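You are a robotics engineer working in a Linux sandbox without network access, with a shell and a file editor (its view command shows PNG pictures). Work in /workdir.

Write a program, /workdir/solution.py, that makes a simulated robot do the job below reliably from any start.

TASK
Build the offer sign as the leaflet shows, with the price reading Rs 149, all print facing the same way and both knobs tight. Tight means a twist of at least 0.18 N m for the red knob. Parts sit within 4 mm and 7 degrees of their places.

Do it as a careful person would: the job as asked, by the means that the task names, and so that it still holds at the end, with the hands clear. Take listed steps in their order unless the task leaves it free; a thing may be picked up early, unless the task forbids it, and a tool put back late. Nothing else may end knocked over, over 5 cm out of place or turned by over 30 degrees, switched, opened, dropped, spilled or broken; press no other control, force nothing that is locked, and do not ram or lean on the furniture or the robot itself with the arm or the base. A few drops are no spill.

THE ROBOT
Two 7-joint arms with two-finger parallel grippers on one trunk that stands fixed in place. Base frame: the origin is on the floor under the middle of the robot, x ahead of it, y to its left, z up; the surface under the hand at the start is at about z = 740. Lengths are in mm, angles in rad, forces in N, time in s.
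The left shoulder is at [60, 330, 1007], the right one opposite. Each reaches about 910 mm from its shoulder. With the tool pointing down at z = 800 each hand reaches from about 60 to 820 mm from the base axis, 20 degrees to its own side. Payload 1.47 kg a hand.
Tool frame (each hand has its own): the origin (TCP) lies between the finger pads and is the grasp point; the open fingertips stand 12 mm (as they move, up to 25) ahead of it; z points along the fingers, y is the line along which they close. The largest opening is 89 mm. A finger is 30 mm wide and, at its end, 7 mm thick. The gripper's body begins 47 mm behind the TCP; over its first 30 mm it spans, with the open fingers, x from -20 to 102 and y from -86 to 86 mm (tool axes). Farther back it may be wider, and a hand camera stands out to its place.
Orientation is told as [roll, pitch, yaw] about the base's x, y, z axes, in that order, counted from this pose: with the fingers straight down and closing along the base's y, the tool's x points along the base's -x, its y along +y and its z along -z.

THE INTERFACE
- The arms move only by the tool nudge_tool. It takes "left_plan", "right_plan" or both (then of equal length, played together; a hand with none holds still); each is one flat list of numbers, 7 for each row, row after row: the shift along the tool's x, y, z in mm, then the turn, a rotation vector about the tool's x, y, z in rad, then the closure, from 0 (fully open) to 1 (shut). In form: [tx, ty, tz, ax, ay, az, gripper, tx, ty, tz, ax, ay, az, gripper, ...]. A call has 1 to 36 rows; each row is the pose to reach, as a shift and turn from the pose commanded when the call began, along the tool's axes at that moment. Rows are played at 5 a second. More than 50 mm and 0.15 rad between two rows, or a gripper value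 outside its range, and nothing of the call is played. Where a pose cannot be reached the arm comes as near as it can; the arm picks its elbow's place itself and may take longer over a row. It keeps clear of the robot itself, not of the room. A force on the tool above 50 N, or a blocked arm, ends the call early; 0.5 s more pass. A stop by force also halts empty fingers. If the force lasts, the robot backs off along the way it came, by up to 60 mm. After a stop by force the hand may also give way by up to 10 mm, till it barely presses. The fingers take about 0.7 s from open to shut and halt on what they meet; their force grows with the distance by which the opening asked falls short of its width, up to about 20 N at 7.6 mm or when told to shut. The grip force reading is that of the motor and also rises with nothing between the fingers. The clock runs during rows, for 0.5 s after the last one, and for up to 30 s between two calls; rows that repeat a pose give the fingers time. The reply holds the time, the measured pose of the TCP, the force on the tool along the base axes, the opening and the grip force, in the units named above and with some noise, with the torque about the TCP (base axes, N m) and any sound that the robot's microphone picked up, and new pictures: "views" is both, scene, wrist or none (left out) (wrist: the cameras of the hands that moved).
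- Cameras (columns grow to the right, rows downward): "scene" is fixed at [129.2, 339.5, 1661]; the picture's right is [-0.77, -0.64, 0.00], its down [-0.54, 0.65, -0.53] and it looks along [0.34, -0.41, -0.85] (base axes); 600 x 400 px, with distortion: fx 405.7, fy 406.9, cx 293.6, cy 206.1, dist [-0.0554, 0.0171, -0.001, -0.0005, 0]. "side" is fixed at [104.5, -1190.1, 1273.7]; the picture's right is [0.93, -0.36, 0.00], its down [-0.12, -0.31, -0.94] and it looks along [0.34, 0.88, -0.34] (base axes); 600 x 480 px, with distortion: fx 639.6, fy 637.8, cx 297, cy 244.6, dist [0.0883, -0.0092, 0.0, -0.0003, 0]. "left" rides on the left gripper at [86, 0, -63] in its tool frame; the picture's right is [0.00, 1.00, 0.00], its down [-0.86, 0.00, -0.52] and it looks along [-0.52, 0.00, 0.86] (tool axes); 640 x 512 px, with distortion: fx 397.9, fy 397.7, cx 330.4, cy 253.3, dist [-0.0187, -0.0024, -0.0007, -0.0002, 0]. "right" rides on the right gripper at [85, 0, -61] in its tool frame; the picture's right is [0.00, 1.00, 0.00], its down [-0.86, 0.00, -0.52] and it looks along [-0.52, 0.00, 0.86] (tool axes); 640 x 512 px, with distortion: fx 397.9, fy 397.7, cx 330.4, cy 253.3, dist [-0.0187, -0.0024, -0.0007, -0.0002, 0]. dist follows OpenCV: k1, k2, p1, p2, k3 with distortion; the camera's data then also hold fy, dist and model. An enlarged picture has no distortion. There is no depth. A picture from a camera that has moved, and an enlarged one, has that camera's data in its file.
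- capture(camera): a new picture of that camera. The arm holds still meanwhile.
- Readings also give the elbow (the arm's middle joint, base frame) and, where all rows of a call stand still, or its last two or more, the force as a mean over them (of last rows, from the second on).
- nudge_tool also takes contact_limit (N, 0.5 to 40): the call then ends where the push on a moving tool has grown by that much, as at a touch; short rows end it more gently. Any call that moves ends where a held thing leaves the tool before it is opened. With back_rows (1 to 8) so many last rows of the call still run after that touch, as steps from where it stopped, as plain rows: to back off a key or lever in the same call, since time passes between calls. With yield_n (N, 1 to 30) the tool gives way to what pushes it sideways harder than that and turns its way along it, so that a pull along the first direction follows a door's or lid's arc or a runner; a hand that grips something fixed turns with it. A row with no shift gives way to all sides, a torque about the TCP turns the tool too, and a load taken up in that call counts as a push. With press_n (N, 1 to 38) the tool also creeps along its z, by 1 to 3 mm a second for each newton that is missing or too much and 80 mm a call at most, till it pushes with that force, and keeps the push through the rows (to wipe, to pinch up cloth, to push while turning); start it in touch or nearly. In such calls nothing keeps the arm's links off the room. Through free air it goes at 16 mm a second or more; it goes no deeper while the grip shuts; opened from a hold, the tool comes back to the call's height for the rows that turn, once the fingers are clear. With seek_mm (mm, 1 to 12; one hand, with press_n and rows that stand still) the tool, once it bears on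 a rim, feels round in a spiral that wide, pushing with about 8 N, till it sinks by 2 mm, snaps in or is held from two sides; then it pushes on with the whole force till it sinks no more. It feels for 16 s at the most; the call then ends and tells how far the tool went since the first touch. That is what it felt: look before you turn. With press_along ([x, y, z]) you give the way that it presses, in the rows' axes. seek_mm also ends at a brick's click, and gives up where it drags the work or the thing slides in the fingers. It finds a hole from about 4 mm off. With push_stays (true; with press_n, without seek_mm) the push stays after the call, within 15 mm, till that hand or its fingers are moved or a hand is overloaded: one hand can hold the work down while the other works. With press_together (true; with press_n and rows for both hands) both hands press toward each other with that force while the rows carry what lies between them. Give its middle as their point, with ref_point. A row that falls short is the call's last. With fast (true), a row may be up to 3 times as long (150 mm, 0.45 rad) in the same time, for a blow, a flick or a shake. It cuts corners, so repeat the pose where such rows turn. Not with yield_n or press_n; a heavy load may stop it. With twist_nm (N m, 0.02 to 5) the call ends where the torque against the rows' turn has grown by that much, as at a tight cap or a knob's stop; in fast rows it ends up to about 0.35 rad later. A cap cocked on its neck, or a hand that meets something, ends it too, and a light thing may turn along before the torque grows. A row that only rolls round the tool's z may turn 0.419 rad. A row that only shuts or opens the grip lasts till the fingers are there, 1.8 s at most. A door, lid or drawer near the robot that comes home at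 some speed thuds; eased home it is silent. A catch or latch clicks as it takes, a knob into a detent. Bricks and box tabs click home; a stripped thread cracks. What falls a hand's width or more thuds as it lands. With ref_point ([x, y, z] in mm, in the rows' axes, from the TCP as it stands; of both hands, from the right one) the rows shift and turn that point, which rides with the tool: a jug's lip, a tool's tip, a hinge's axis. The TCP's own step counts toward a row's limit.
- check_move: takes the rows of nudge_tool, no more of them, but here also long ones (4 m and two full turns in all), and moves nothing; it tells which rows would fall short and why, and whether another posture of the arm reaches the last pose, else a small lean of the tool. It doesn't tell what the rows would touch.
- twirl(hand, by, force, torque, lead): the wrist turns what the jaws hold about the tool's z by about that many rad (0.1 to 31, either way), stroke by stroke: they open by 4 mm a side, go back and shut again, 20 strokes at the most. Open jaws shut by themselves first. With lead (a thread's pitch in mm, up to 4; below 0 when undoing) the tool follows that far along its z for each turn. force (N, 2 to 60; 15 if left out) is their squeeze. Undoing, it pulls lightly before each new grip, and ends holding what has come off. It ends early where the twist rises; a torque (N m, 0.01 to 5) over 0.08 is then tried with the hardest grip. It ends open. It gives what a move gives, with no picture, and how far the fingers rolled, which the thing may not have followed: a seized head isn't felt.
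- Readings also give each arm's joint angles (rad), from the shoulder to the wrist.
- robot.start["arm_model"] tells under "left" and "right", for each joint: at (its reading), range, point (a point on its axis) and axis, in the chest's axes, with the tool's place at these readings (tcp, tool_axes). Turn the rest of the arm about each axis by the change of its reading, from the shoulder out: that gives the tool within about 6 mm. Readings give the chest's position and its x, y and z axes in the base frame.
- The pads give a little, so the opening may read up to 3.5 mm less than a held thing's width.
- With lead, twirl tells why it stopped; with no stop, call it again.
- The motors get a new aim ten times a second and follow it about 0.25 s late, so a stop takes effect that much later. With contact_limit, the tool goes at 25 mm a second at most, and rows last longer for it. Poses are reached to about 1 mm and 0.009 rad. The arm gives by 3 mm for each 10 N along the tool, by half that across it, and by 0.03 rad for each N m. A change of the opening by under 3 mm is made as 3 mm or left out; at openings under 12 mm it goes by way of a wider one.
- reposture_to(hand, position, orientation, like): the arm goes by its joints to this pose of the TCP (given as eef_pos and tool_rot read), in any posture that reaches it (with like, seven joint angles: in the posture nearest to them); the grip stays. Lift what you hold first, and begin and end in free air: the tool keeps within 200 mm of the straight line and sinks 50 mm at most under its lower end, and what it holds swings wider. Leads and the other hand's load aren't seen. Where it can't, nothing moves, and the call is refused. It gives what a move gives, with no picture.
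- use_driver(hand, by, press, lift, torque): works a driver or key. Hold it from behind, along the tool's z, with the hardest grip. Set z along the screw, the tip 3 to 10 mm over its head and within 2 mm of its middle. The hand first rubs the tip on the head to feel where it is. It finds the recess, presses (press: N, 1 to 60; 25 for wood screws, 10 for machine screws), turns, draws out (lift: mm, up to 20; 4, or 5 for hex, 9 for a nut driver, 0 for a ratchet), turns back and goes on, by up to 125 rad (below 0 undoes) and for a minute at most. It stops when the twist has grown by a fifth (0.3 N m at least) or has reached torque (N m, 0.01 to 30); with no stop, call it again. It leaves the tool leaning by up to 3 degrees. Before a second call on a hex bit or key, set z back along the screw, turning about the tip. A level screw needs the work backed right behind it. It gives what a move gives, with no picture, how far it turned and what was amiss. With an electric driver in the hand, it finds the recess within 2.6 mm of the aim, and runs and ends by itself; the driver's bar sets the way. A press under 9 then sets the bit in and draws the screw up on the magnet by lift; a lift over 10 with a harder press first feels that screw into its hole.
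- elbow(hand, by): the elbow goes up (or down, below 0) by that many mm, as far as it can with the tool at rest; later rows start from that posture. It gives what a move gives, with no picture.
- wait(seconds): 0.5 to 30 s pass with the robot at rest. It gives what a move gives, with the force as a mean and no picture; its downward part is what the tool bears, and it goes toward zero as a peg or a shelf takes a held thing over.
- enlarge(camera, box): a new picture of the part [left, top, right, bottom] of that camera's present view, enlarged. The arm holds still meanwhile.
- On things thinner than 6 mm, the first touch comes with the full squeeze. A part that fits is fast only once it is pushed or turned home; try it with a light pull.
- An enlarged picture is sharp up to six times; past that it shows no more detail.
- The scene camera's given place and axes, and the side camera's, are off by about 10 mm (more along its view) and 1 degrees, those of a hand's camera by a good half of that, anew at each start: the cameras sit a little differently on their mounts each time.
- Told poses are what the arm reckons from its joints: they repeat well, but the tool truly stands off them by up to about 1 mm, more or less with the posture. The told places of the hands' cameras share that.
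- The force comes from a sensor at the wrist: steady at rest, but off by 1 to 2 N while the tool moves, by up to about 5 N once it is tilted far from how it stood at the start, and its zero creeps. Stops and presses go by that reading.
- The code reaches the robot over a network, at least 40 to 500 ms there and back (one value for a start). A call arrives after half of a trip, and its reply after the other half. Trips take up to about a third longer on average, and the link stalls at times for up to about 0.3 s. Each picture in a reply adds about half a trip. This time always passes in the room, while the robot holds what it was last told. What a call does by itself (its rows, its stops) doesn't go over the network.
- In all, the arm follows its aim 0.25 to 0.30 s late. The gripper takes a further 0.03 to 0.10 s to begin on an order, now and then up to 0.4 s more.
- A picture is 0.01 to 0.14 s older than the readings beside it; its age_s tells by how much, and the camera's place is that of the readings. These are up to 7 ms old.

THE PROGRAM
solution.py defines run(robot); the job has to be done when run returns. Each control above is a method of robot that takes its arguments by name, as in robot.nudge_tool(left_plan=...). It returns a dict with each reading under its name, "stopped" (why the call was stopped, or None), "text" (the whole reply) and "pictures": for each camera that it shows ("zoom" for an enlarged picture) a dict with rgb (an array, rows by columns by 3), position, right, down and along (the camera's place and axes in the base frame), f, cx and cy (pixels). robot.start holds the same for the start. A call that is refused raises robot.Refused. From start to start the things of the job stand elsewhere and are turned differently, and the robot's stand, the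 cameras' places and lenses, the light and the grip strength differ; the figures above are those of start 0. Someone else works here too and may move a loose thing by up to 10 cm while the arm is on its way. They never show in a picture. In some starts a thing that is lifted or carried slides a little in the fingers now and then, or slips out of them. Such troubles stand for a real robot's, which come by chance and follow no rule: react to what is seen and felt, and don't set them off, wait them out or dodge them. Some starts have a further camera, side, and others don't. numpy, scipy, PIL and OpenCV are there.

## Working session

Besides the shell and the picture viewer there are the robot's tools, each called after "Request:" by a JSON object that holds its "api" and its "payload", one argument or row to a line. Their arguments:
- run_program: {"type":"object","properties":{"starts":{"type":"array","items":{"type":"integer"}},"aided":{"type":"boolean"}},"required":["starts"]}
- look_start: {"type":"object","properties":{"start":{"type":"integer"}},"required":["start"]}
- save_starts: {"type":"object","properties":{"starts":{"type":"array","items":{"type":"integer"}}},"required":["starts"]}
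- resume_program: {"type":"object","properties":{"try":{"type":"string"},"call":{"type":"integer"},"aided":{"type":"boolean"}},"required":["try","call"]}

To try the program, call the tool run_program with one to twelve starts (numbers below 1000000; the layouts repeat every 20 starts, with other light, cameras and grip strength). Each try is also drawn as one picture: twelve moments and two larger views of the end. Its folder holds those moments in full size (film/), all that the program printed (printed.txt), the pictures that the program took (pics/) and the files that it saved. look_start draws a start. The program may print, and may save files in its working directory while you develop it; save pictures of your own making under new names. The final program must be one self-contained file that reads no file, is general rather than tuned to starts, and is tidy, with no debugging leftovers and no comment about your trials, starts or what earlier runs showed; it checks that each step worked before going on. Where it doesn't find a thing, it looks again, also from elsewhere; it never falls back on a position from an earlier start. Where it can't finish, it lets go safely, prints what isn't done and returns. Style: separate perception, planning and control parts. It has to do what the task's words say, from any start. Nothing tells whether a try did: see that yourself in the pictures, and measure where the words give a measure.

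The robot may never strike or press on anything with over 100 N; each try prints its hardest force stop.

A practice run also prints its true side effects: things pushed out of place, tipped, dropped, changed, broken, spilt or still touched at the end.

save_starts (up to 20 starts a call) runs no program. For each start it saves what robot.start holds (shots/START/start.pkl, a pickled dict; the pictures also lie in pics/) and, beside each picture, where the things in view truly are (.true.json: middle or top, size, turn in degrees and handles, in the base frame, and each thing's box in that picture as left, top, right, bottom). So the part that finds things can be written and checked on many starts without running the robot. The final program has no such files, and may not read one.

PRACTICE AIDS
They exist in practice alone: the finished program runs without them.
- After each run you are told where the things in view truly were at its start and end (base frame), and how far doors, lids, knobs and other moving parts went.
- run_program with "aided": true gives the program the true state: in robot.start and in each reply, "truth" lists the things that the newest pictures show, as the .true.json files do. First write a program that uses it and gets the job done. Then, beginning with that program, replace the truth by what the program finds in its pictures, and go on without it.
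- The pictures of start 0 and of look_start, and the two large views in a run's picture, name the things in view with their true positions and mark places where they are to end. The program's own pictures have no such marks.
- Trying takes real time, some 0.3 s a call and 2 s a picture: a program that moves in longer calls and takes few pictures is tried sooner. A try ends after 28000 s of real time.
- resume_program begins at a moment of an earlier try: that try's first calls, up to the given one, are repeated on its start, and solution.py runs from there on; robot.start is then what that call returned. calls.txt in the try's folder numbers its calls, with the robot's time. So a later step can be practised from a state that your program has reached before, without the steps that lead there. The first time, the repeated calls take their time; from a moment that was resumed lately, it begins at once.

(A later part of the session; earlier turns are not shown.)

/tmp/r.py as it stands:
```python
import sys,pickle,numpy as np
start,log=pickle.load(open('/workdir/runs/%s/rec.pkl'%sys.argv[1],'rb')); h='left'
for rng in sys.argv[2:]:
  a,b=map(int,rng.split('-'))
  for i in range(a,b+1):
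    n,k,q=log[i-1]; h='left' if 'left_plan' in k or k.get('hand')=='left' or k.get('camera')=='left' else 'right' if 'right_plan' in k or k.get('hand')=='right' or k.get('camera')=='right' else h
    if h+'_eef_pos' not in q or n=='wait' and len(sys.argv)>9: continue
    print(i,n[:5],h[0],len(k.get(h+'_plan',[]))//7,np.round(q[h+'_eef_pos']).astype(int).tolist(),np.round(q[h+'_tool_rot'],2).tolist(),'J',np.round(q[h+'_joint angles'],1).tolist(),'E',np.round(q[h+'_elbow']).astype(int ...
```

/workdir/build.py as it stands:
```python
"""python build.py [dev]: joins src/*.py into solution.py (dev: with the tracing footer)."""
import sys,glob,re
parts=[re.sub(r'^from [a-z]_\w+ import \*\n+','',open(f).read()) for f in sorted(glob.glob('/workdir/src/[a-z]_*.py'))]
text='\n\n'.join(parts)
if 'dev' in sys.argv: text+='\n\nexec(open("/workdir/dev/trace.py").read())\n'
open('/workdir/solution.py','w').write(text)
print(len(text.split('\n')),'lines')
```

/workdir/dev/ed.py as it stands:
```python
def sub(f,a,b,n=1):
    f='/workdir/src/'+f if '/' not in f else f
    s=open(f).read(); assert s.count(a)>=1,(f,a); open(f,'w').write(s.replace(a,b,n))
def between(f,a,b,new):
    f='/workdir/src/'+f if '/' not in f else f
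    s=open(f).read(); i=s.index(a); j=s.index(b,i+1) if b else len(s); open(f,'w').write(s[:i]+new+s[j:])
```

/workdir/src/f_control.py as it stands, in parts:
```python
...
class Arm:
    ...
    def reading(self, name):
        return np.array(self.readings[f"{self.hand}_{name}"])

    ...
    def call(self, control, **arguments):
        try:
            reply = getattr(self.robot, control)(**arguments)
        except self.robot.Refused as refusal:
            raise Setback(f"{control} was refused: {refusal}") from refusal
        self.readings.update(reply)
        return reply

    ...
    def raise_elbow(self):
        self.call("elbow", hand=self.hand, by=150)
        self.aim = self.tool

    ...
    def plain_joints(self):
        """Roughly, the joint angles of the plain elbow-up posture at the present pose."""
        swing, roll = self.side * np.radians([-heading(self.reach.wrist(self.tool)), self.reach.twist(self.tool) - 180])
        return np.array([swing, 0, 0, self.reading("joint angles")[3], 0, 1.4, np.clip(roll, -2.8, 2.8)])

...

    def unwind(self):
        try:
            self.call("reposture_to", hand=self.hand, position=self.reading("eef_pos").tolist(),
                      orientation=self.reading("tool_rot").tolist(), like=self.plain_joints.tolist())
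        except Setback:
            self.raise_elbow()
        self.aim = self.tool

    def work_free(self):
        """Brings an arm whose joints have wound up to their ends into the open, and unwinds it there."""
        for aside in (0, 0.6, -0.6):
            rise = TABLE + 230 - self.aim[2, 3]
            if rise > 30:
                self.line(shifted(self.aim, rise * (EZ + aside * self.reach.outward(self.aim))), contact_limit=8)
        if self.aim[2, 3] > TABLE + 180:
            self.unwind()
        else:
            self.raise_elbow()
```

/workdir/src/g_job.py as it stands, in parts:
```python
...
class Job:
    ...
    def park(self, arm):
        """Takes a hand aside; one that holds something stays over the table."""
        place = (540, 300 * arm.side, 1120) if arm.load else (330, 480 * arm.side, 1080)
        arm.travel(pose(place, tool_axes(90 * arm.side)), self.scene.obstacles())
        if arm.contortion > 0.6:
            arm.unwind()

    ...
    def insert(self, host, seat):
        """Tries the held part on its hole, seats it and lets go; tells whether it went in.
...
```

Request:
{"api": "resume_program", "payload": {
  "try": "runs/056_start270",
  "call": 170
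}}

```text
start 270: the program ran to its end; ended at 321 s after 3 calls; force stops 0; side effects: sign rupee is still touched; picture: runs/057_start270/film.png
truly, at the start (base frame, mm): sign foot middle [509.0, -53.0, 757.0], turned 33.0 degrees; sign post middle [386.0, 163.0, 824.0], turned -90.0 degrees; sign post middle [456.0, 162.0, 824.0], turned -90.0 degrees; red price rail middle [443.0, 344.0, 761.0], turned -3.0 degrees; rupee price block middle [443.0, -311.0, 781.0], turned -91.0 degrees; one price block middle [520.0, -238.0, 781.0], turned -91.0 degrees; four price block middle [552.0, -473.0, 750.0], turned -163.0 degrees; nine price block middle [445.0, -236.0, 781.0], turned -91.0 degrees; black top rail middle [427.0, 258.0, 768.0], turned 179.0 degrees; offer poster middle [590.0, -311.0, 781.0], turned -91.0 degrees; red knob middle [387.0, -267.0, 754.0], turned 89.0 degrees; red knob middle [385.0, -347.0, 754.0], turned 89.0 degrees; sign frame tray middle [457.0, 237.0, 754.0], turned -90.0 degrees; seven price block middle [442.0, -383.0, 781.0], turned -91.0 degrees; five price block middle [518.0, -310.0, 781.0], turned -91.0 degrees; price block tray middle [483.0, -309.0, 752.0], turned -91.0 degrees
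truly, at the end (base frame, mm): sign foot middle [509.0, -53.0, 757.0], turned 33.0 degrees; sign post middle [593.0, 1.0, 830.0], turned -147.0 degrees; sign post middle [425.0, -107.0, 830.0], turned -57.0 degrees; red price rail middle [509.0, -53.0, 815.0], turned 33.0 degrees; rupee price block middle [481.0, -301.0, 1087.0], turned 90.0 degrees; one price block middle [520.0, -238.0, 781.0], turned -91.0 degrees; four price block middle [552.0, -473.0, 750.0], turned -163.0 degrees; nine price block middle [445.0, -236.0, 781.0], turned -91.0 degrees; black top rail middle [427.0, 258.0, 768.0], turned 179.0 degrees; offer poster middle [590.0, -311.0, 781.0], turned -91.0 degrees; red knob middle [387.0, -267.0, 754.0], turned 89.0 degrees; red knob middle [385.0, -347.0, 754.0], turned 89.0 degrees; five price block middle [518.0, -310.0, 781.0], turned -91.0 degrees; seven price block middle [442.0, -383.0, 781.0], turned -91.0 degrees; price block tray middle [483.0, -309.0, 752.0], turned -91.0 degrees; sign frame tray middle [457.0, 237.0, 754.0], turned -90.0 degrees
right [541.2, -300.1, 1119.7] [-1.775, -0.463, 1.464, 1.539, 0.463, 1.649, -1.855]
plain refused it found no way there; nothing moved
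j2 refused it found no way there; nothing moved
shift ok 321.4 [481.4, -300.7, 1120.2] [-0.295, -0.183, 0.321, 1.789, 0.059, 1.531, -1.552]
```

Request:
{"api": "resume_program", "payload": {
  "try": "runs/056_start267",
  "call": 397
}}

```text
start 267: the program ran to its end; ended at 743 s after 3 calls; force stops 0; side effects: none; picture: runs/058_start267/film.png
truly, at the start (base frame, mm): sign foot middle [593.0, -29.0, 757.0], turned -13.0 degrees; sign post middle [478.0, 223.0, 824.0], turned -94.0 degrees; sign post middle [548.0, 219.0, 824.0], turned -94.0 degrees; red price rail middle [550.0, 414.0, 754.0], turned 176.0 degrees; rupee price block middle [536.0, -265.0, 781.0], turned -100.0 degrees; one price block middle [623.0, -204.0, 781.0], turned -100.0 degrees; four price block middle [598.0, -346.0, 781.0], turned -100.0 degrees; nine price block middle [549.0, -191.0, 781.0], turned -100.0 degrees; black top rail middle [553.0, 288.0, 768.0], turned -4.0 degrees; offer poster middle [682.0, -288.0, 781.0], turned -100.0 degrees; red knob middle [488.0, -213.0, 754.0], turned 80.0 degrees; red knob middle [474.0, -292.0, 754.0], turned 80.0 degrees; seven price block middle [524.0, -336.0, 781.0], turned -100.0 degrees; five price block middle [611.0, -275.0, 781.0], turned -100.0 degrees; price block tray middle [576.0, -269.0, 752.0], turned -100.0 degrees; sign frame tray middle [553.0, 293.0, 754.0], turned -94.0 degrees
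truly, at the end (base frame, mm): sign foot middle [536.0, -10.0, 757.0], turned -9.0 degrees; sign post middle [635.0, -26.0, 830.0], turned 81.0 degrees; sign post middle [438.0, 6.0, 830.0], turned -99.0 degrees; red price rail middle [536.0, -10.0, 815.0], turned -9.0 degrees; rupee price block middle [477.0, 0.0, 846.0], turned -7.0 degrees; one price block middle [518.0, -7.0, 846.0], turned -7.0 degrees; four price block middle [555.0, -13.0, 846.0], turned -7.0 degrees; nine price block middle [598.0, -19.0, 846.0], turned -7.0 degrees; black top rail middle [538.0, -10.0, 900.0], turned -9.0 degrees; offer poster middle [682.0, -288.0, 781.0], turned -100.0 degrees; red knob middle [488.0, -213.0, 754.0], turned 80.0 degrees; red knob middle [474.0, -292.0, 754.0], turned 80.0 degrees; seven price block middle [524.0, -336.0, 781.0], turned -100.0 degrees; sign frame tray middle [553.0, 294.0, 754.0], turned -94.0 degrees
left [330.2, 480.0, 1080.1] [-2.08, 1.201, 2.384, 2.15, -0.759, 1.95, -1.178]
plain refused it found no way there; nothing moved
[-2.985, 0.667, 2.688, 2.229, -0.279, 1.529, -1.768]
after elbow ok 742.4 [330.8, 479.9, 1080.2] [-0.485, -0.571, -0.012, 2.236, -0.012, 1.48, -2.065]
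```

```bash
cd /workdir; python - <<'E'
import sys; sys.path.insert(0,'dev')
from ed import *
between('f_control.py','    def unwind(self):','    def work_free','''    def unwind(self):
        """Changes to the plain posture with the tool in place; a raised elbow may open a way where there is none."""
        for _ in range(2):
            with suppress(Setback):
                self.call("reposture_to", hand=self.hand, position=self.reading("eef_pos").tolist(),
                          orientation=self.reading("tool_rot").tolist(), like=self.plain_joints.tolist())
                break
            self.raise_elbow()
        self.aim = self.tool

''')
sub('g_job.py','(540, 300 * arm.side, 1120)','(470, 300 * arm.side, 1120)')
E
echo 1 > dev/stop.txt; python build.py dev; sed -n 140,165p runs/056_start256/trace.txt | grep -v "follow foot" | cut -c1-420
```

```text
2527 lines
  494 #244 p47   = study block@[666.5, -413.8, 750.1] y-3 l89 [None, '']
  494 #244 p47  take_anyhow block@[666.5, -413.8, 750.1] y-3 l89
  494 #244 p47   pick block@[666.5, -413.8, 750.1] y-3 l89 G([1, 21, 54] a[-0.0, -0.7, -0.7] w38)
  500 #247 p48    follow block s0.79 c1.00 [0.77 0.77 0.68 1.  ] [ 64  74  74 102] d [ 0.2 -0.1 -0.4] [ 0.3 -0.  -0. ]
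  504 #249 p48    = wrench [0.6, 0.8, -1.2, 0.05, 0.06, 0.06] at [665.8, -434.4, 826.6] w55.9
  508 #251 p48    = wrench [1.3, 0.8, 1.7, 0.03, 0.19, 0.08] at [666.1, -434.6, 772.7] w55.9
  511 #253 p48    = set_fingers 0 -> 0.0 22.2N
  513 #254 p48    = set_fingers 56 -> 55.9 0.0N
  514 #255 p48    lose block@[666.7, -413.4, 750.1] y-3 l89
  514 #255 p48     search [666.71, -413.43, 750.07] block
  529 #262 p50      = take_stock top rail@[638.6, 287.3, 767.6] y175 l0 s0.82 | poster@[720.0, -265.0, 778.3] y-92 l1 s0.88 | 9@[576.9, -186.4, 781.0] y-94 l0 s0.81 | 7@[570.5, -332.3, 780.8] y-93 l0 s0.79 | 5@[648.1, -261.4, 781.8] y-93 l0 s0.71 | knob@[514.7, -294.9, 754.8] y0 l0 s0.83 | knob@[518.5, -215.3, 754.8] y-1 l1 s0.81 | block@[607.1, -412.5, 757.0] y-7 l91 s0.73
  529 #262 p50    !! Setback the fingers didn't close on the block
  529 #262 p50 recover
  534 #264 p50  = set_fingers 89 -> 88.8 0.1N
  536 #265 p50 install 4 price rail [19.4,0,6]
  536 #265 p50  read block@[607.1, -412.5, 757.0] y-7 l91
  536 #265 p50   = study block@[607.1, -412.5, 757.0] y-6 l91 [None, '']
  536 #265 p50  take_anyhow block@[607.1, -412.5, 757.0] y-6 l91
  536 #265 p50   pick block@[607.1, -412.5, 757.0] y-6 l91 G([1, 21, 52] a[-0.0, -0.7, -0.7] w38)
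  546 #269 p51    follow block s0.87 c1.00 [0.83 0.84 1.  ] [ 96  74 102] d [ 0.7 -6.7  3.5] [-0.3 -0.4 -0.6]
  549 #272 p52    follow block s0.86 c1.00 [0.85 0.84 0.96] [ 73  74 102] d [0.  0.2 0.1] [-0.6 -0.1 -0.1]
  552 #274 p52    = wrench [0.4, 1.0, -0.9, 0.01, 0.04, 0.03] at [606.5, -435.4, 825.6] w55.9
  557 #276 p52    = wrench [0.6, 1.1, -0.8, -0.01, 0.06, 0.05] at [605.3, -435.3, 771.2] w55.9
  559 #277 p52    = set_fingers 0 -> 38.1 28.5N
  562 #279 p52    = wrench [0.5, 1.0, -1.0, -0.01, 0.04, 0.04] at [605.5, -435.3, 788.7] w38.1
  565 #282 p53    follow block s0.79 held n122 d [ 0.1  0.2 -0.1] [-0.1  0.   0.1]
```

Request:
{"api": "resume_program", "payload": {
  "try": "runs/056_start270",
  "call": 254
}}

```text
start 270: the program ran to its end; ended at 512 s after 41 calls; force stops 0; side effects: none; picture: runs/059_start270/film.png
truly, at the start (base frame, mm): sign foot middle [509.0, -53.0, 757.0], turned 33.0 degrees; sign post middle [386.0, 163.0, 824.0], turned -90.0 degrees; sign post middle [456.0, 162.0, 824.0], turned -90.0 degrees; red price rail middle [443.0, 344.0, 761.0], turned -3.0 degrees; rupee price block middle [443.0, -311.0, 781.0], turned -91.0 degrees; one price block middle [520.0, -238.0, 781.0], turned -91.0 degrees; four price block middle [552.0, -473.0, 750.0], turned -163.0 degrees; nine price block middle [445.0, -236.0, 781.0], turned -91.0 degrees; black top rail middle [427.0, 258.0, 768.0], turned 179.0 degrees; offer poster middle [590.0, -311.0, 781.0], turned -91.0 degrees; red knob middle [387.0, -267.0, 754.0], turned 89.0 degrees; red knob middle [385.0, -347.0, 754.0], turned 89.0 degrees; sign frame tray middle [457.0, 237.0, 754.0], turned -90.0 degrees; seven price block middle [442.0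, -383.0, 781.0], turned -91.0 degrees; five price block middle [518.0, -310.0, 781.0], turned -91.0 degrees; price block tray middle [483.0, -309.0, 752.0], turned -91.0 degrees
truly, at the end (base frame, mm): sign foot middle [509.0, -53.0, 757.0], turned 33.0 degrees; sign post middle [593.0, 1.0, 830.0], turned -147.0 degrees; sign post middle [425.0, -107.0, 830.0], turned -57.0 degrees; red price rail middle [509.0, -52.0, 815.0], turned 33.0 degrees; rupee price block middle [459.0, -85.0, 846.0], turned 36.0 degrees; one price block middle [494.0, -62.0, 846.0], turned 36.0 degrees; four price block middle [526.0, -42.0, 846.0], turned 36.0 degrees; nine price block middle [445.0, -236.0, 781.0], turned -91.0 degrees; black top rail middle [427.0, 258.0, 768.0], turned 179.0 degrees; offer poster middle [590.0, -311.0, 781.0], turned -91.0 degrees; red knob middle [387.0, -267.0, 754.0], turned 89.0 degrees; red knob middle [385.0, -347.0, 754.0], turned 89.0 degrees; sign frame tray middle [457.0, 237.0, 754.0], turned -90.0 degrees; five price block middle [518.0, -310.0, 781.0], turned -91.0 degrees; price block tray middle [483.0, -309.0, 752.0], turned -91.0 degrees; sign leaflet middle [889.0, -95.0, 873.0], turned -110.0 degrees
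460s park !! the right arm stopped: out of reach
stopped as asked
sim 512s cpu 3s calls 41
```

```bash
cd /workdir; grep -v "wrench\|follow" runs/059_start270/trace.txt | head -20 | cut -c1-200; python /tmp/r.py 059_start270 1-8 | grep -v wait; rm dev/stop.txt
```

```text
  449 #0 p0 install 4 price rail [19.4,0,6]
  449 #0 p0  park right
  450 #1 p0   >> nudge_tool {} right hand out of reach, approached as far as the arm can: row 1 (row 1: the arm would meet the robot's body; short by 6.0 mm and 0.122 rad)
  450 #1 p0   work_free
  451 #2 p0    >> nudge_tool {'contact_limit': 8} right hand out of reach, approached as far as the arm can: row 1 (row 1: the arm would meet the robot's body; short by 44.0 mm and 0.0 rad)
  456 #3 p0    unwind
  460 #4 p0   !! Setback the right arm stopped: out of reach
  460 #4 p0 recover
  462 #6 p0  = set_fingers 50 -> 50.0 0.1N
  464 #7 p0 install 4 price rail [19.4,0,6]
  464 #7 p0  pick 4@[410.7, -504.7, 773.9] y-82 l0 G([0, 0, 66] a[0.0, 0.0, -1.0] w20)
  477 #15 p1   = set_fingers 0 -> 20.0 26.6N
  482 #20 p2  insert price rail@[510.2, -52.6, 814.7] y33 l0 [19.4, 0.0, 6.0]
  505 #35 p4   = set_fingers 44 -> 44.0 0.1N
  505 #35 p4  confirm 4@[526.5, -42.2, 845.7] y33 l0
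1 nudge r 18 [378, -504, 882] [-0.44, -0.6, 0.83] J [-3.1, 0.6, 2.4, 3.0, 0.7, 0.2, 1.1] E [-73, -377, 1269] w 50.0 
2 nudge r 3 [378, -504, 882] [-0.44, -0.6, 0.83] J [-3.1, 0.6, 2.4, 3.0, 0.7, 0.2, 1.1] E [-73, -377, 1269] w 50.0 
3 nudge r 4 [411, -546, 970] [-0.44, -0.6, 0.83] J [-3.0, 0.7, 2.3, 2.7, 0.1, 0.4, 1.6] E [-93, -383, 1257] w 50.0 
4 repos r 0 [411, -546, 970] [-0.44, -0.6, 0.82] J [-0.4, -0.5, -0.3, 2.7, 0.8, 0.6, 1.1] E [-30, -306, 1290] w 50.0 
6 nudge r 1 [411, -546, 970] [-0.44, -0.6, 0.82] J [-0.4, -0.5, -0.3, 2.7, 0.8, 0.6, 1.1] E [-29, -306, 1290] w 50.0 
7 nudge r 3 [404, -534, 1003] [-0.44, -0.6, 0.82] J [-0.5, -0.6, -0.2, 2.7, 0.7, 0.6, 1.3] E [-51, -284, 1279] w 50.0 
8 nudge r 14 [410, -505, 862] [-0.0, 0.0, 1.7] J [-0.5, -0.1, 0.0, 2.5, 0.0, 0.8, 1.0] E [81, -339, 1304] w 44.0 
```

Request:
{"api": "run_program", "payload": {
  "starts": [273,274,275,276,277,278,279,280,281,283,285,290]
}}

```text
start 273: the program ran to its end; ended at 1240 s after 710 calls; force stops 0; side effects: none; picture: runs/060_start273/film.png
truly, at the start (base frame, mm): sign foot middle [494.0, -35.0, 757.0], turned -120.0 degrees; sign post middle [445.0, 178.0, 824.0], turned -95.0 degrees; sign post middle [514.0, 173.0, 824.0], turned -95.0 degrees; red price rail middle [568.0, 304.0, 763.0], turned 2.0 degrees; rupee price block middle [489.0, -303.0, 781.0], turned -91.0 degrees; one price block middle [566.0, -230.0, 781.0], turned -91.0 degrees; four price block middle [628.0, -437.0, 773.0], turned 172.0 degrees; nine price block middle [491.0, -228.0, 781.0], turned -91.0 degrees; black top rail middle [616.0, 223.0, 767.0], turned -177.0 degrees; offer poster middle [636.0, -303.0, 781.0], turned -91.0 degrees; red knob middle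 [433.0, -259.0, 754.0], turned 89.0 degrees; red knob middle [432.0, -339.0, 754.0], turned 89.0 degrees; seven price block middle [488.0, -375.0, 781.0], turned -91.0 degrees; five price block middle [564.0, -302.0, 781.0], turned -91.0 degrees; price block tray middle [529.0, -301.0, 752.0], turned -91.0 degrees; sign frame tray middle [521.0, 247.0, 754.0], turned -95.0 degrees
truly, at the end (base frame, mm): sign foot middle [494.0, -35.0, 757.0], turned -120.0 degrees; sign post middle [544.0, 51.0, 830.0], turned 147.0 degrees; sign post middle [444.0, -122.0, 830.0], turned 56.0 degrees; red price rail middle [494.0, -35.0, 815.0], turned -120.0 degrees; rupee price block middle [524.0, 16.0, 846.0], turned -118.0 degrees; one price block middle [503.0, -19.0, 846.0], turned -119.0 degrees; four price block middle [484.0, -52.0, 846.0], turned -118.0 degrees; nine price block middle [463.0, -89.0, 846.0], turned -118.0 degrees; black top rail middle [494.0, -35.0, 900.0], turned 60.0 degrees; offer poster middle [495.0, -35.0, 932.0], turned -120.0 degrees; red knob middle [444.0, -122.0, 905.0], turned 118.0 degrees; red knob middle [544.0, 51.0, 905.0], turned 125.0 degrees; seven price block middle [486.0, -375.0, 781.0], turned -91.0 degrees; five price block middle [563.0, -302.0, 781.0], turned -91.0 degrees; price block tray middle [527.0, -301.0, 752.0], turned -91.0 degrees
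The sign is built.
sim 1240s cpu 73s calls 710

start 274: the program ran to its end; ended at 1556 s after 780 calls; force stops 0; side effects: none; picture: runs/060_start274/film.png
truly, at the start (base frame, mm): sign foot middle [654.0, 37.0, 757.0], turned -92.0 degrees; sign post middle [545.0, 220.0, 824.0], turned -90.0 degrees; sign post middle [615.0, 220.0, 824.0], turned -90.0 degrees; red price rail middle [609.0, 418.0, 758.0], turned 149.0 degrees; rupee price block middle [572.0, -271.0, 781.0], turned -95.0 degrees; one price block middle [654.0, -203.0, 781.0], turned -95.0 degrees; four price block middle [640.0, -347.0, 781.0], turned -95.0 degrees; nine price block middle [579.0, -196.0, 781.0], turned -95.0 degrees; black top rail middle [700.0, 291.0, 767.0], turned -165.0 degrees; offer poster middle [719.0, -282.0, 781.0], turned -95.0 degrees; red knob middle [520.0, -222.0, 754.0], turned 85.0 degrees; red knob middle [512.0, -302.0, 754.0], turned 85.0 degrees; seven price block middle [565.0, -342.0, 781.0], turned -95.0 degrees; five price block middle [647.0, -275.0, 781.0], turned -95.0 degrees; sign frame tray middle [615.0, 295.0, 754.0], turned -90.0 degrees; price block tray middle [612.0, -272.0, 752.0], turned -95.0 degrees
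truly, at the end (base frame, mm): sign foot middle [563.0, 40.0, 757.0], turned -39.0 degrees; sign post middle [641.0, -23.0, 830.0], turned -43.0 degrees; sign post middle [486.0, 102.0, 830.0], turned 138.0 degrees; red price rail middle [564.0, 40.0, 815.0], turned -39.0 degrees; rupee price block middle [518.0, 77.0, 846.0], turned -37.0 degrees; one price block middle [550.0, 51.0, 846.0], turned -36.0 degrees; four price block middle [579.0, 27.0, 846.0], turned -36.0 degrees; nine price block middle [612.0, 1.0, 846.0], turned -37.0 degrees; black top rail middle [563.0, 40.0, 900.0], turned 141.0 degrees; offer poster middle [564.0, 39.0, 932.0], turned -39.0 degrees; red knob middle [641.0, -23.0, 905.0], turned 21.0 degrees; red knob middle [486.0, 102.0, 905.0], turned 21.0 degrees; seven price block middle [564.0, -342.0, 781.0], turned -96.0 degrees
1048s pick !! the fingers didn't close on the knob
The sign is built.
sim 1556s cpu 72s calls 780

start 275: the program ran to its end; ended at 1533 s after 802 calls; force stops 0; side effects: none; picture: runs/060_start275/film.png
truly, at the start (base frame, mm): sign foot middle [589.0, 67.0, 757.0], turned 3.0 degrees; sign post middle [553.0, 300.0, 824.0], turned -101.0 degrees; sign post middle [621.0, 287.0, 824.0], turned -101.0 degrees; red price rail middle [648.0, 425.0, 763.0], turned -11.0 degrees; rupee price block middle [593.0, -227.0, 781.0], turned -99.0 degrees; one price block middle [680.0, -165.0, 781.0], turned -99.0 degrees; four price block middle [696.0, -314.0, 766.0], turned -99.0 degrees; nine price block middle [606.0, -153.0, 781.0], turned -99.0 degrees; black top rail middle [635.0, 356.0, 768.0], turned -11.0 degrees; offer poster middle [741.0, -248.0, 781.0],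 turned -99.0 degrees; red knob middle [544.0, -175.0, 754.0], turned 81.0 degrees; red knob middle [531.0, -254.0, 754.0], turned 81.0 degrees; sign frame tray middle [635.0, 361.0, 754.0], turned -101.0 degrees
truly, at the end (base frame, mm): sign foot middle [543.0, 29.0, 757.0], turned -46.0 degrees; sign post middle [474.0, 101.0, 830.0], turned -139.0 degrees; sign post middle [612.0, -43.0, 830.0], turned -140.0 degrees; red price rail middle [543.0, 29.0, 815.0], turned -46.0 degrees; rupee price block middle [502.0, 72.0, 846.0], turned -43.0 degrees; one price block middle [530.0, 43.0, 846.0], turned -44.0 degrees; four price block middle [557.0, 16.0, 846.0], turned -44.0 degrees; nine price block middle [586.0, -15.0, 846.0], turned -44.0 degrees; black top rail middle [543.0, 30.0, 900.0], turned -46.0 degrees; offer poster middle [544.0, 30.0, 932.0], turned -46.0 degrees; red knob middle [612.0, -42.0, 905.0], turned -11.0 degrees; red knob middle [474.0, 101.0, 905.0], turned 17.0 degrees; seven price block middle [582.0, -298.0, 781.0], turned -99.0 degrees
The sign is built.
sim 1533s cpu 75s calls 802

start 276: the program ran to its end; ended at 1442 s after 795 calls; force stops 0; side effects: none; picture: runs/060_start276/film.png
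truly, at the start (base frame, mm): sign foot middle [618.0, -9.0, 757.0], turned -31.0 degrees; sign post middle [562.0, 225.0, 824.0], turned -95.0 degrees; sign post middle [632.0, 219.0, 824.0], turned -95.0 degrees; red price rail middle [679.0, 374.0, 763.0], turned 166.0 degrees; rupee price block middle [574.0, -261.0, 781.0], turned -93.0 degrees; one price block middle [652.0, -190.0, 781.0], turned -93.0 degrees; four price block middle [666.0, -414.0, 750.0], turned -3.0 degrees; nine price block middle [577.0, -186.0, 781.0], turned -93.0 degrees; black top rail middle [638.0, 288.0, 768.0], turned -5.0 degrees; offer poster middle [721.0, -265.0, 781.0], turned -93.0 degrees; red knob middle [519.0, -215.0, 754.0], turned 87.0 degrees; red knob middle [515.0, -295.0, 754.0], turned 87.0 degrees; seven price block middle [570.0, -333.0, 781.0], turned -93.0 degrees; five price block middle [649.0, -262.0, 781.0], turned -93.0 degrees; price block tray middle [614.0, -260.0, 752.0], turned -93.0 degrees; sign frame tray middle [639.0, 293.0, 754.0], turned -95.0 degrees
truly, at the end (base frame, mm): sign foot middle [527.0, 13.0, 757.0], turned -67.0 degrees; sign post middle [488.0, 105.0, 830.0], turned -70.0 degrees; sign post middle [566.0, -79.0, 830.0], turned -161.0 degrees; red price rail middle [527.0, 13.0, 815.0], turned -67.0 degrees; rupee price block middle [504.0, 67.0, 846.0], turned -64.0 degrees; one price block middle [520.0, 30.0, 846.0], turned -65.0 degrees; four price block middle [535.0, -5.0, 846.0], turned -65.0 degrees; nine price block middle [552.0, -45.0, 846.0], turned -65.0 degrees; black top rail middle [527.0, 13.0, 900.0], turned -67.0 degrees; offer poster middle [526.0, 14.0, 932.0], turned -66.0 degrees; red knob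 middle [566.0, -79.0, 905.0], turned -6.0 degrees; red knob middle [488.0, 105.0, 905.0], turned -2.0 degrees; seven price block middle [569.0, -333.0, 781.0], turned -93.0 degrees
The sign is built.
sim 1442s cpu 86s calls 795

start 277: the program ran to its end; ended at 1356 s after 774 calls; force stops 0; side effects: none; picture: runs/060_start277/film.png
truly, at the start (base frame, mm): sign foot middle [559.0, 75.0, 757.0], turned 171.0 degrees; sign post middle [494.0, 304.0, 824.0], turned -113.0 degrees; sign post middle [558.0, 277.0, 824.0], turned -113.0 degrees; red price rail middle [613.0, 406.0, 763.0], turned -23.0 degrees; rupee price block middle [510.0, -202.0, 781.0], turned -92.0 degrees; one price block middle [588.0, -130.0, 781.0], turned -92.0 degrees; four price block middle [653.0, -367.0, 750.0], turned 25.0 degrees; nine price block middle [513.0, -127.0, 781.0], turned -92.0 degrees; black top rail middle [579.0, 352.0, 768.0], turned 162.0 degrees; offer poster middle [657.0, -205.0, 781.0], turned -92.0 degrees; red knob middle [455.0, -157.0, 754.0], turned 88.0 degrees; red knob middle [452.0, -237.0, 754.0], turned 88.0 degrees; seven price block middle [507.0, -274.0, 781.0], turned -92.0 degrees; five price block middle [585.0, -202.0, 781.0], turned -92.0 degrees; price block tray middle [550.0, -201.0, 752.0], turned -92.0 degrees; sign frame tray middle [587.0, 346.0, 754.0], turned -113.0 degrees
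truly, at the end (base frame, mm): sign foot middle [533.0, 57.0, 757.0], turned 154.0 degrees; sign post middle [623.0, 13.0, 830.0], turned -29.0 degrees; sign post middle [443.0, 101.0, 830.0], turned -30.0 degrees; red price rail middle [533.0, 57.0, 815.0], turned 154.0 degrees; rupee price block middle [586.0, 31.0, 846.0], turned 156.0 degrees; one price block middle [549.0, 50.0, 846.0], turned 156.0 degrees; four price block middle [515.0, 66.0, 846.0], turned 156.0 degrees; nine price block middle [478.0, 84.0, 846.0], turned 157.0 degrees; black top rail middle [534.0, 57.0, 900.0], turned 154.0 degrees; offer poster middle [534.0, 57.0, 932.0], turned 155.0 degrees; red knob middle [443.0, 101.0, 905.0], turned -136.0 degrees; red knob middle [623.0, 13.0, 905.0], turned -142.0 degrees; seven price block middle [506.0, -274.0, 781.0], turned -92.0 degrees; sign frame tray middle [587.0, 346.0, 754.0], turned -113.0 degrees
489s pick !! the fingers didn't close on the block
The sign is built.
sim 1356s cpu 77s calls 774

start 278: the program ran to its end; ended at 1440 s after 741 calls; force stops 0; side effects: none; picture: runs/060_start278/film.png
truly, at the start (base frame, mm): sign foot middle [616.0, -44.0, 757.0], turned -47.0 degrees; sign post middle [550.0, 161.0, 824.0], turned -83.0 degrees; sign post middle [620.0, 170.0, 824.0], turned -83.0 degrees; red price rail middle [538.0, 308.0, 763.0], turned 174.0 degrees; rupee price block middle [570.0, -303.0, 781.0], turned -91.0 degrees; one price block middle [646.0, -229.0, 781.0], turned -91.0 degrees; four price block middle [682.0, -385.0, 779.0], turned 121.0 degrees; nine price block middle [571.0, -228.0, 781.0], turned -91.0 degrees; black top rail middle [611.0, 239.0, 768.0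], turned 7.0 degrees; offer poster middle [717.0, -302.0, 781.0], turned -91.0 degrees; red knob middle [513.0, -259.0, 754.0], turned 89.0 degrees; red knob middle [512.0, -339.0, 754.0], turned 89.0 degrees; seven price block middle [568.0, -375.0, 781.0], turned -91.0 degrees; sign frame tray middle [610.0, 244.0, 754.0], turned -83.0 degrees; five price block middle [645.0, -301.0, 781.0], turned -91.0 degrees; price block tray middle [610.0, -300.0, 752.0], turned -91.0 degrees
truly, at the end (base frame, mm): sign foot middle [536.0, -38.0, 757.0], turned -95.0 degrees; sign post middle [546.0, 61.0, 830.0], turned 172.0 degrees; sign post middle [527.0, -138.0, 830.0], turned 81.0 degrees; red price rail middle [536.0, -38.0, 815.0], turned -95.0 degrees; rupee price block middle [542.0, 21.0, 846.0], turned -94.0 degrees; one price block middle [538.0, -19.0, 846.0], turned -93.0 degrees; four price block middle [535.0, -58.0, 846.0], turned -93.0 degrees; nine price block middle [531.0, -100.0, 846.0], turned -94.0 degrees; black top rail middle [536.0, -38.0, 900.0], turned -95.0 degrees; offer poster middle [536.0, -38.0, 932.0], turned -95.0 degrees; red knob middle [546.0, 61.0, 905.0], turned 148.0 degrees; red knob middle [527.0, -138.0, 905.0], turned 145.0 degrees; seven price block middle [567.0, -375.0, 781.0], turned -91.0 degrees
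The sign is built.
sim 1440s cpu 75s calls 741

start 279: the program ran to its end; ended at 1417 s after 771 calls; force stops 0; side effects: none; picture: runs/060_start279/film.png
truly, at the start (base frame, mm): sign foot middle [611.0, 22.0, 757.0], turned 8.0 degrees; sign post middle [474.0, 273.0, 824.0], turned -93.0 degrees; sign post middle [543.0, 269.0, 824.0], turned -93.0 degrees; red price rail middle [552.0, 409.0, 763.0], turned -3.0 degrees; rupee price block middle [505.0, -226.0, 781.0], turned -93.0 degrees; one price block middle [584.0, -155.0, 781.0], turned -93.0 degrees; four price block middle [605.0, -313.0, 780.0], turned 159.0 degrees; nine price block middle [509.0, -151.0, 781.0], turned -93.0 degrees; black top rail middle [548.0, 339.0, 768.0], turned -3.0 degrees; offer poster middle [652.0, -230.0, 781.0], turned -93.0 degrees; red knob middle [450.0, -180.0, 754.0], turned 87.0 degrees; red knob middle [446.0, -260.0, 754.0], turned 87.0 degrees; seven price block middle [501.0, -298.0, 781.0], turned -93.0 degrees; five price block middle [580.0, -227.0, 781.0], turned -93.0 degrees; price block tray middle [545.0, -225.0, 752.0], turned -93.0 degrees; sign frame tray middle [548.0, 344.0, 754.0], turned -93.0 degrees
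truly, at the end (base frame, mm): sign foot middle [528.0, 18.0, 757.0], turned -1.0 degrees; sign post middle [428.0, 20.0, 830.0], turned -94.0 degrees; sign post middle [628.0, 16.0, 830.0], turned -95.0 degrees; red price rail middle [528.0, 18.0, 815.0], turned -1.0 degrees; rupee price block middle [469.0, 19.0, 846.0], turned 1.0 degrees; one price block middle [510.0, 19.0, 846.0], turned 1.0 degrees; four price block middle [547.0, 18.0, 846.0], turned 1.0 degrees; nine price block middle [590.0, 18.0, 846.0], turned 1.0 degrees; black top rail middle [528.0, 18.0, 900.0], turned -1.0 degrees; offer poster middle [529.0, 18.0, 932.0], turned 0.0 degrees; red knob middle [628.0, 16.0, 905.0], turned 89.0 degrees; red knob middle [428.0, 20.0, 905.0], turned 62.0 degrees; seven price block middle [500.0, -298.0, 781.0], turned -93.0 degrees; sign frame tray middle [548.0, 344.0, 754.0], turned -93.0 degrees
646s pick !! the fingers met something at the knob
995s pick !! the knob has moved
The sign is built.
sim 1417s cpu 75s calls 771

start 280: the program ran to its end; ended at 1441 s after 703 calls; force stops 0; side effects: none; picture: runs/060_start280/film.png
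truly, at the start (base frame, mm): sign foot middle [439.0, -47.0, 757.0], turned -147.0 degrees; sign post middle [369.0, 179.0, 824.0], turned -88.0 degrees; sign post middle [439.0, 182.0, 824.0], turned -88.0 degrees; red price rail middle [536.0, 315.0, 761.0], turned -170.0 degrees; rupee price block middle [426.0, -318.0, 781.0], turned -89.0 degrees; one price block middle [499.0, -242.0, 781.0], turned -89.0 degrees; four price block middle [502.0, -386.0, 781.0], turned -89.0 degrees; nine price block middle [424.0, -243.0, 781.0], turned -89.0 degrees; black top rail middle [436.0, 252.0, 768.0], turned 2.0 degrees; offer poster middle [573.0, -313.0, 781.0], turned -89.0 degrees; red knob middle [368.0, -276.0, 754.0], turned 91.0 degrees; red knob middle [369.0, -356.0, 754.0], turned 91.0 degrees; five price block middle [501.0, -314.0, 781.0], turned -89.0 degrees; seven price block middle [427.0, -390.0, 781.0], turned -89.0 degrees; price block tray middle [466.0, -314.0, 752.0], turned -89.0 degrees; sign frame tray middle [435.0, 257.0, 754.0], turned -88.0 degrees
truly, at the end (base frame, mm): sign foot middle [439.0, -47.0, 757.0], turned -147.0 degrees; sign post middle [523.0, 8.0, 830.0], turned -150.0 degrees; sign post middle [354.0, -101.0, 830.0], turned -150.0 degrees; red price rail middle [439.0, -47.0, 815.0], turned -147.0 degrees; rupee price block middle [489.0, -14.0, 846.0], turned -145.0 degrees; one price block middle [454.0, -37.0, 846.0], turned -145.0 degrees; four price block middle [423.0, -57.0, 846.0], turned -145.0 degrees; nine price block middle [387.0, -80.0, 846.0], turned -145.0 degrees; black top rail middle [438.0, -47.0, 900.0], turned -147.0 degrees; offer poster middle [438.0, -47.0, 932.0], turned -147.0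 degrees; red knob middle [523.0, 8.0, 905.0], turned 96.0 degrees; red knob middle [354.0, -101.0, 905.0], turned 94.0 degrees; seven price block middle [425.0, -390.0, 781.0], turned -89.0 degrees; five price block middle [499.0, -314.0, 781.0], turned -89.0 degrees; price block tray middle [463.0, -314.0, 752.0], turned -89.0 degrees; sign frame tray middle [436.0, 257.0, 754.0], turned -88.0 degrees
The sign is built.
sim 1441s cpu 69s calls 703

start 281: the program ran to its end; ended at 1708 s after 781 calls; force stops 0; side effects: none; picture: runs/060_start281/film.png
truly, at the start (base frame, mm): sign foot middle [686.0, -22.0, 757.0], turned -130.0 degrees; sign post middle [567.0, 193.0, 824.0], turned -91.0 degrees; sign post middle [637.0, 193.0, 824.0], turned -91.0 degrees; red price rail middle [659.0, 341.0, 763.0], turned 13.0 degrees; rupee price block middle [628.0, -305.0, 781.0], turned -91.0 degrees; one price block middle [704.0, -231.0, 781.0], turned -91.0 degrees; four price block middle [702.0, -375.0, 781.0], turned -91.0 degrees; nine price block middle [629.0, -230.0, 781.0], turned -91.0 degrees; black top rail middle [637.0, 263.0, 768.0], turned -1.0 degrees; offer poster middle [775.0, -304.0, 781.0], turned -91.0 degrees; red knob middle [572.0, -261.0, 754.0], turned 89.0 degrees; red knob middle [570.0, -341.0, 754.0], turned 89.0 degrees; sign frame tray middle [637.0, 268.0, 754.0], turned -91.0 degrees; seven price block middle [627.0, -377.0, 781.0], turned -91.0 degrees; five price block middle [703.0, -303.0, 781.0], turned -91.0 degrees; price block tray middle [668.0, -303.0, 752.0], turned -91.0 degrees
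truly, at the end (base frame, mm): sign foot middle [560.0, -6.0, 757.0], turned -90.0 degrees; sign post middle [560.0, -106.0, 830.0], turned 176.0 degrees; sign post middle [560.0, 94.0, 830.0], turned 177.0 degrees; red price rail middle [560.0, -6.0, 815.0], turned -90.0 degrees; rupee price block middle [560.0, 53.0, 846.0], turned -88.0 degrees; one price block middle [560.0, 12.0, 846.0], turned -88.0 degrees; four price block middle [560.0, -26.0, 846.0], turned -87.0 degrees; nine price block middle [560.0, -68.0, 846.0], turned -87.0 degrees; black top rail middle [560.0, -6.0, 900.0], turned -90.0 degrees; offer poster middle [560.0, -7.0, 932.0], turned -90.0 degrees; red knob middle [560.0, -106.0, 905.0], turned 151.0 degrees; red knob middle [560.0, 94.0, 905.0], turned -42.0 degrees; seven price block middle [595.0, -377.0, 781.0], turned -88.0 degrees
737s pick !! the top rail has slipped out
The sign is built.
sim 1708s cpu 82s calls 781

start 283: the program ran to its end; ended at 1396 s after 713 calls; force stops 0; side effects: none; picture: runs/060_start283/film.png
truly, at the start (base frame, mm): sign foot middle [552.0, -61.0, 757.0], turned -13.0 degrees; sign post middle [414.0, 249.0, 824.0], turned -110.0 degrees; sign post middle [480.0, 225.0, 824.0], turned -110.0 degrees; red price rail middle [528.0, 356.0, 763.0], turned -20.0 degrees; rupee price block middle [475.0, -268.0, 781.0], turned -90.0 degrees; one price block middle [550.0, -193.0, 781.0], turned -90.0 degrees; four price block middle [550.0, -337.0, 781.0], turned -90.0 degrees; nine price block middle [475.0, -193.0, 781.0], turned -90.0 degrees; black top rail middle [482.0, 273.0, 768.0], turned 164.0 degrees; offer poster middle [622.0, -265.0, 781.0], turned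 -90.0 degrees; red knob middle [418.0, -225.0, 754.0], turned 90.0 degrees; red knob middle [418.0, -305.0, 754.0], turned 90.0 degrees; seven price block middle [475.0, -340.0, 781.0], turned -90.0 degrees; five price block middle [550.0, -265.0, 781.0], turned -90.0 degrees; price block tray middle [515.0, -265.0, 752.0], turned -90.0 degrees; sign frame tray middle [506.0, 295.0, 754.0], turned -110.0 degrees
truly, at the end (base frame, mm): sign foot middle [496.0, -48.0, 757.0], turned -14.0 degrees; sign post middle [594.0, -71.0, 830.0], turned -107.0 degrees; sign post middle [399.0, -24.0, 830.0], turned 163.0 degrees; red price rail middle [496.0, -48.0, 815.0], turned -14.0 degrees; rupee price block middle [438.0, -34.0, 846.0], turned -11.0 degrees; one price block middle [478.0, -44.0, 846.0], turned -11.0 degrees; four price block middle [515.0, -52.0, 846.0], turned -11.0 degrees; nine price block middle [556.0, -62.0, 846.0], turned -12.0 degrees; black top rail middle [496.0, -48.0, 900.0], turned 167.0 degrees; offer poster middle [496.0, -48.0, 932.0], turned -13.0 degrees; red knob middle [398.0, -24.0, 905.0], turned 52.0 degrees; red knob middle [594.0, -71.0, 905.0], turned 54.0 degrees; seven price block middle [474.0, -340.0, 781.0], turned -90.0 degrees; sign frame tray middle [506.0, 295.0, 754.0], turned -110.0 degrees; five price block middle [549.0, -265.0, 781.0], turned -90.0 degrees; price block tray middle [514.0, -265.0, 752.0], turned -90.0 degrees
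The sign is built.
sim 1396s cpu 72s calls 713

start 285: the program ran to its end; ended at 1388 s after 757 calls; force stops 0; side effects: none; picture: runs/060_start285/film.png
truly, at the start (base frame, mm): sign foot middle [416.0, -34.0, 757.0], turned 86.0 degrees; sign post middle [363.0, 196.0, 824.0], turned -103.0 degrees; sign post middle [431.0, 181.0, 824.0], turned -103.0 degrees; red price rail middle [508.0, 295.0, 763.0], turned 168.0 degrees; rupee price block middle [451.0, -309.0, 781.0], turned -96.0 degrees; one price block middle [534.0, -243.0, 781.0], turned -96.0 degrees; four price block middle [495.0, -484.0, 750.0], turned 158.0 degrees; nine price block middle [459.0, -235.0, 781.0], turned -96.0 degrees; black top rail middle [447.0, 249.0, 768.0], turned -13.0 degrees; offer poster middle [599.0, -323.0, 781.0], turned -96.0 degrees; red knob middle [399.0, -260.0, 754.0], turned 84.0 degrees; red knob middle [390.0, -339.0, 754.0], turned 84.0 degrees; seven price block middle [443.0, -381.0, 781.0], turned -96.0 degrees; five price block middle [526.0, -315.0, 781.0], turned -96.0 degrees; price block tray middle [491.0, -311.0, 752.0], turned -96.0 degrees; sign frame tray middle [448.0, 254.0, 754.0], turned -103.0 degrees
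truly, at the end (base frame, mm): sign foot middle [416.0, -34.0, 757.0], turned 86.0 degrees; sign post middle [423.0, 66.0, 830.0], turned -8.0 degrees; sign post middle [408.0, -134.0, 830.0], turned 173.0 degrees; red price rail middle [415.0, -34.0, 815.0], turned 86.0 degrees; rupee price block middle [412.0, -93.0, 846.0], turned 88.0 degrees; one price block middle [414.0, -52.0, 846.0], turned 88.0 degrees; four price block middle [417.0, -15.0, 846.0], turned 88.0 degrees; nine price block middle [420.0, 28.0, 846.0], turned 88.0 degrees; black top rail middle [415.0, -34.0, 900.0], turned -94.0 degrees; offer poster middle [415.0, -33.0, 932.0], turned 86.0 degrees; red knob middle [408.0, -134.0, 905.0], turned 148.0 degrees; red knob middle [423.0, 66.0, 905.0], turned 146.0 degrees; seven price block middle [444.0, -381.0, 781.0], turned -96.0 degrees; five price block middle [527.0, -315.0, 781.0], turned -96.0 degrees; price block tray middle [493.0, -311.0, 752.0], turned -96.0 degrees; sign frame tray middle [448.0, 254.0, 754.0], turned -103.0 degrees
444s pick !! the fingers didn't close on the 4
The sign is built.
sim 1388s cpu 80s calls 757

start 290: the program ran to its end; ended at 1355 s after 772 calls; force stops 0; side effects: none; picture: runs/060_start290/film.png
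truly, at the start (base frame, mm): sign foot middle [509.0, -53.0, 757.0], turned 33.0 degrees; sign post middle [386.0, 163.0, 824.0], turned -90.0 degrees; sign post middle [456.0, 162.0, 824.0], turned -90.0 degrees; red price rail middle [443.0, 344.0, 761.0], turned -3.0 degrees; rupee price block middle [443.0, -311.0, 781.0], turned -91.0 degrees; one price block middle [520.0, -238.0, 781.0], turned -91.0 degrees; four price block middle [552.0, -473.0, 750.0], turned -163.0 degrees; nine price block middle [445.0, -236.0, 781.0], turned -91.0 degrees; black top rail middle [427.0, 258.0, 768.0], turned 179.0 degrees; offer poster middle [590.0, -311.0, 781.0], turned -91.0 degrees; red knob middle [387.0, -267.0, 754.0], turned 89.0 degrees; red knob middle [385.0, -347.0, 754.0], turned 89.0 degrees; seven price block middle [442.0, -383.0, 781.0], turned -91.0 degrees; five price block middle [518.0, -310.0, 781.0], turned -91.0 degrees; price block tray middle [483.0, -309.0, 752.0], turned -91.0 degrees; sign frame tray middle [457.0, 237.0, 754.0], turned -90.0 degrees
truly, at the end (base frame, mm): sign foot middle [509.0, -53.0, 757.0], turned 33.0 degrees; sign post middle [593.0, 2.0, 830.0], turned -151.0 degrees; sign post middle [425.0, -107.0, 830.0], turned -60.0 degrees; red price rail middle [509.0, -53.0, 815.0], turned 33.0 degrees; rupee price block middle [460.0, -85.0, 846.0], turned 35.0 degrees; one price block middle [494.0, -64.0, 846.0], turned 33.0 degrees; four price block middle [526.0, -43.0, 846.0], turned 34.0 degrees; nine price block middle [562.0, -19.0, 846.0], turned 34.0 degrees; black top rail middle [508.0, -53.0, 900.0], turned -147.0 degrees; offer poster middle [509.0, -52.0, 932.0], turned 33.0 degrees; red knob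 middle [425.0, -107.0, 905.0], turned 96.0 degrees; red knob middle [593.0, 2.0, 905.0], turned 93.0 degrees; seven price block middle [441.0, -383.0, 781.0], turned -91.0 degrees; five price block middle [518.0, -310.0, 781.0], turned -91.0 degrees; price block tray middle [483.0, -309.0, 752.0], turned -91.0 degrees; sign frame tray middle [457.0, 237.0, 754.0], turned -90.0 degrees
The sign is built.
sim 1355s cpu 78s calls 770
```

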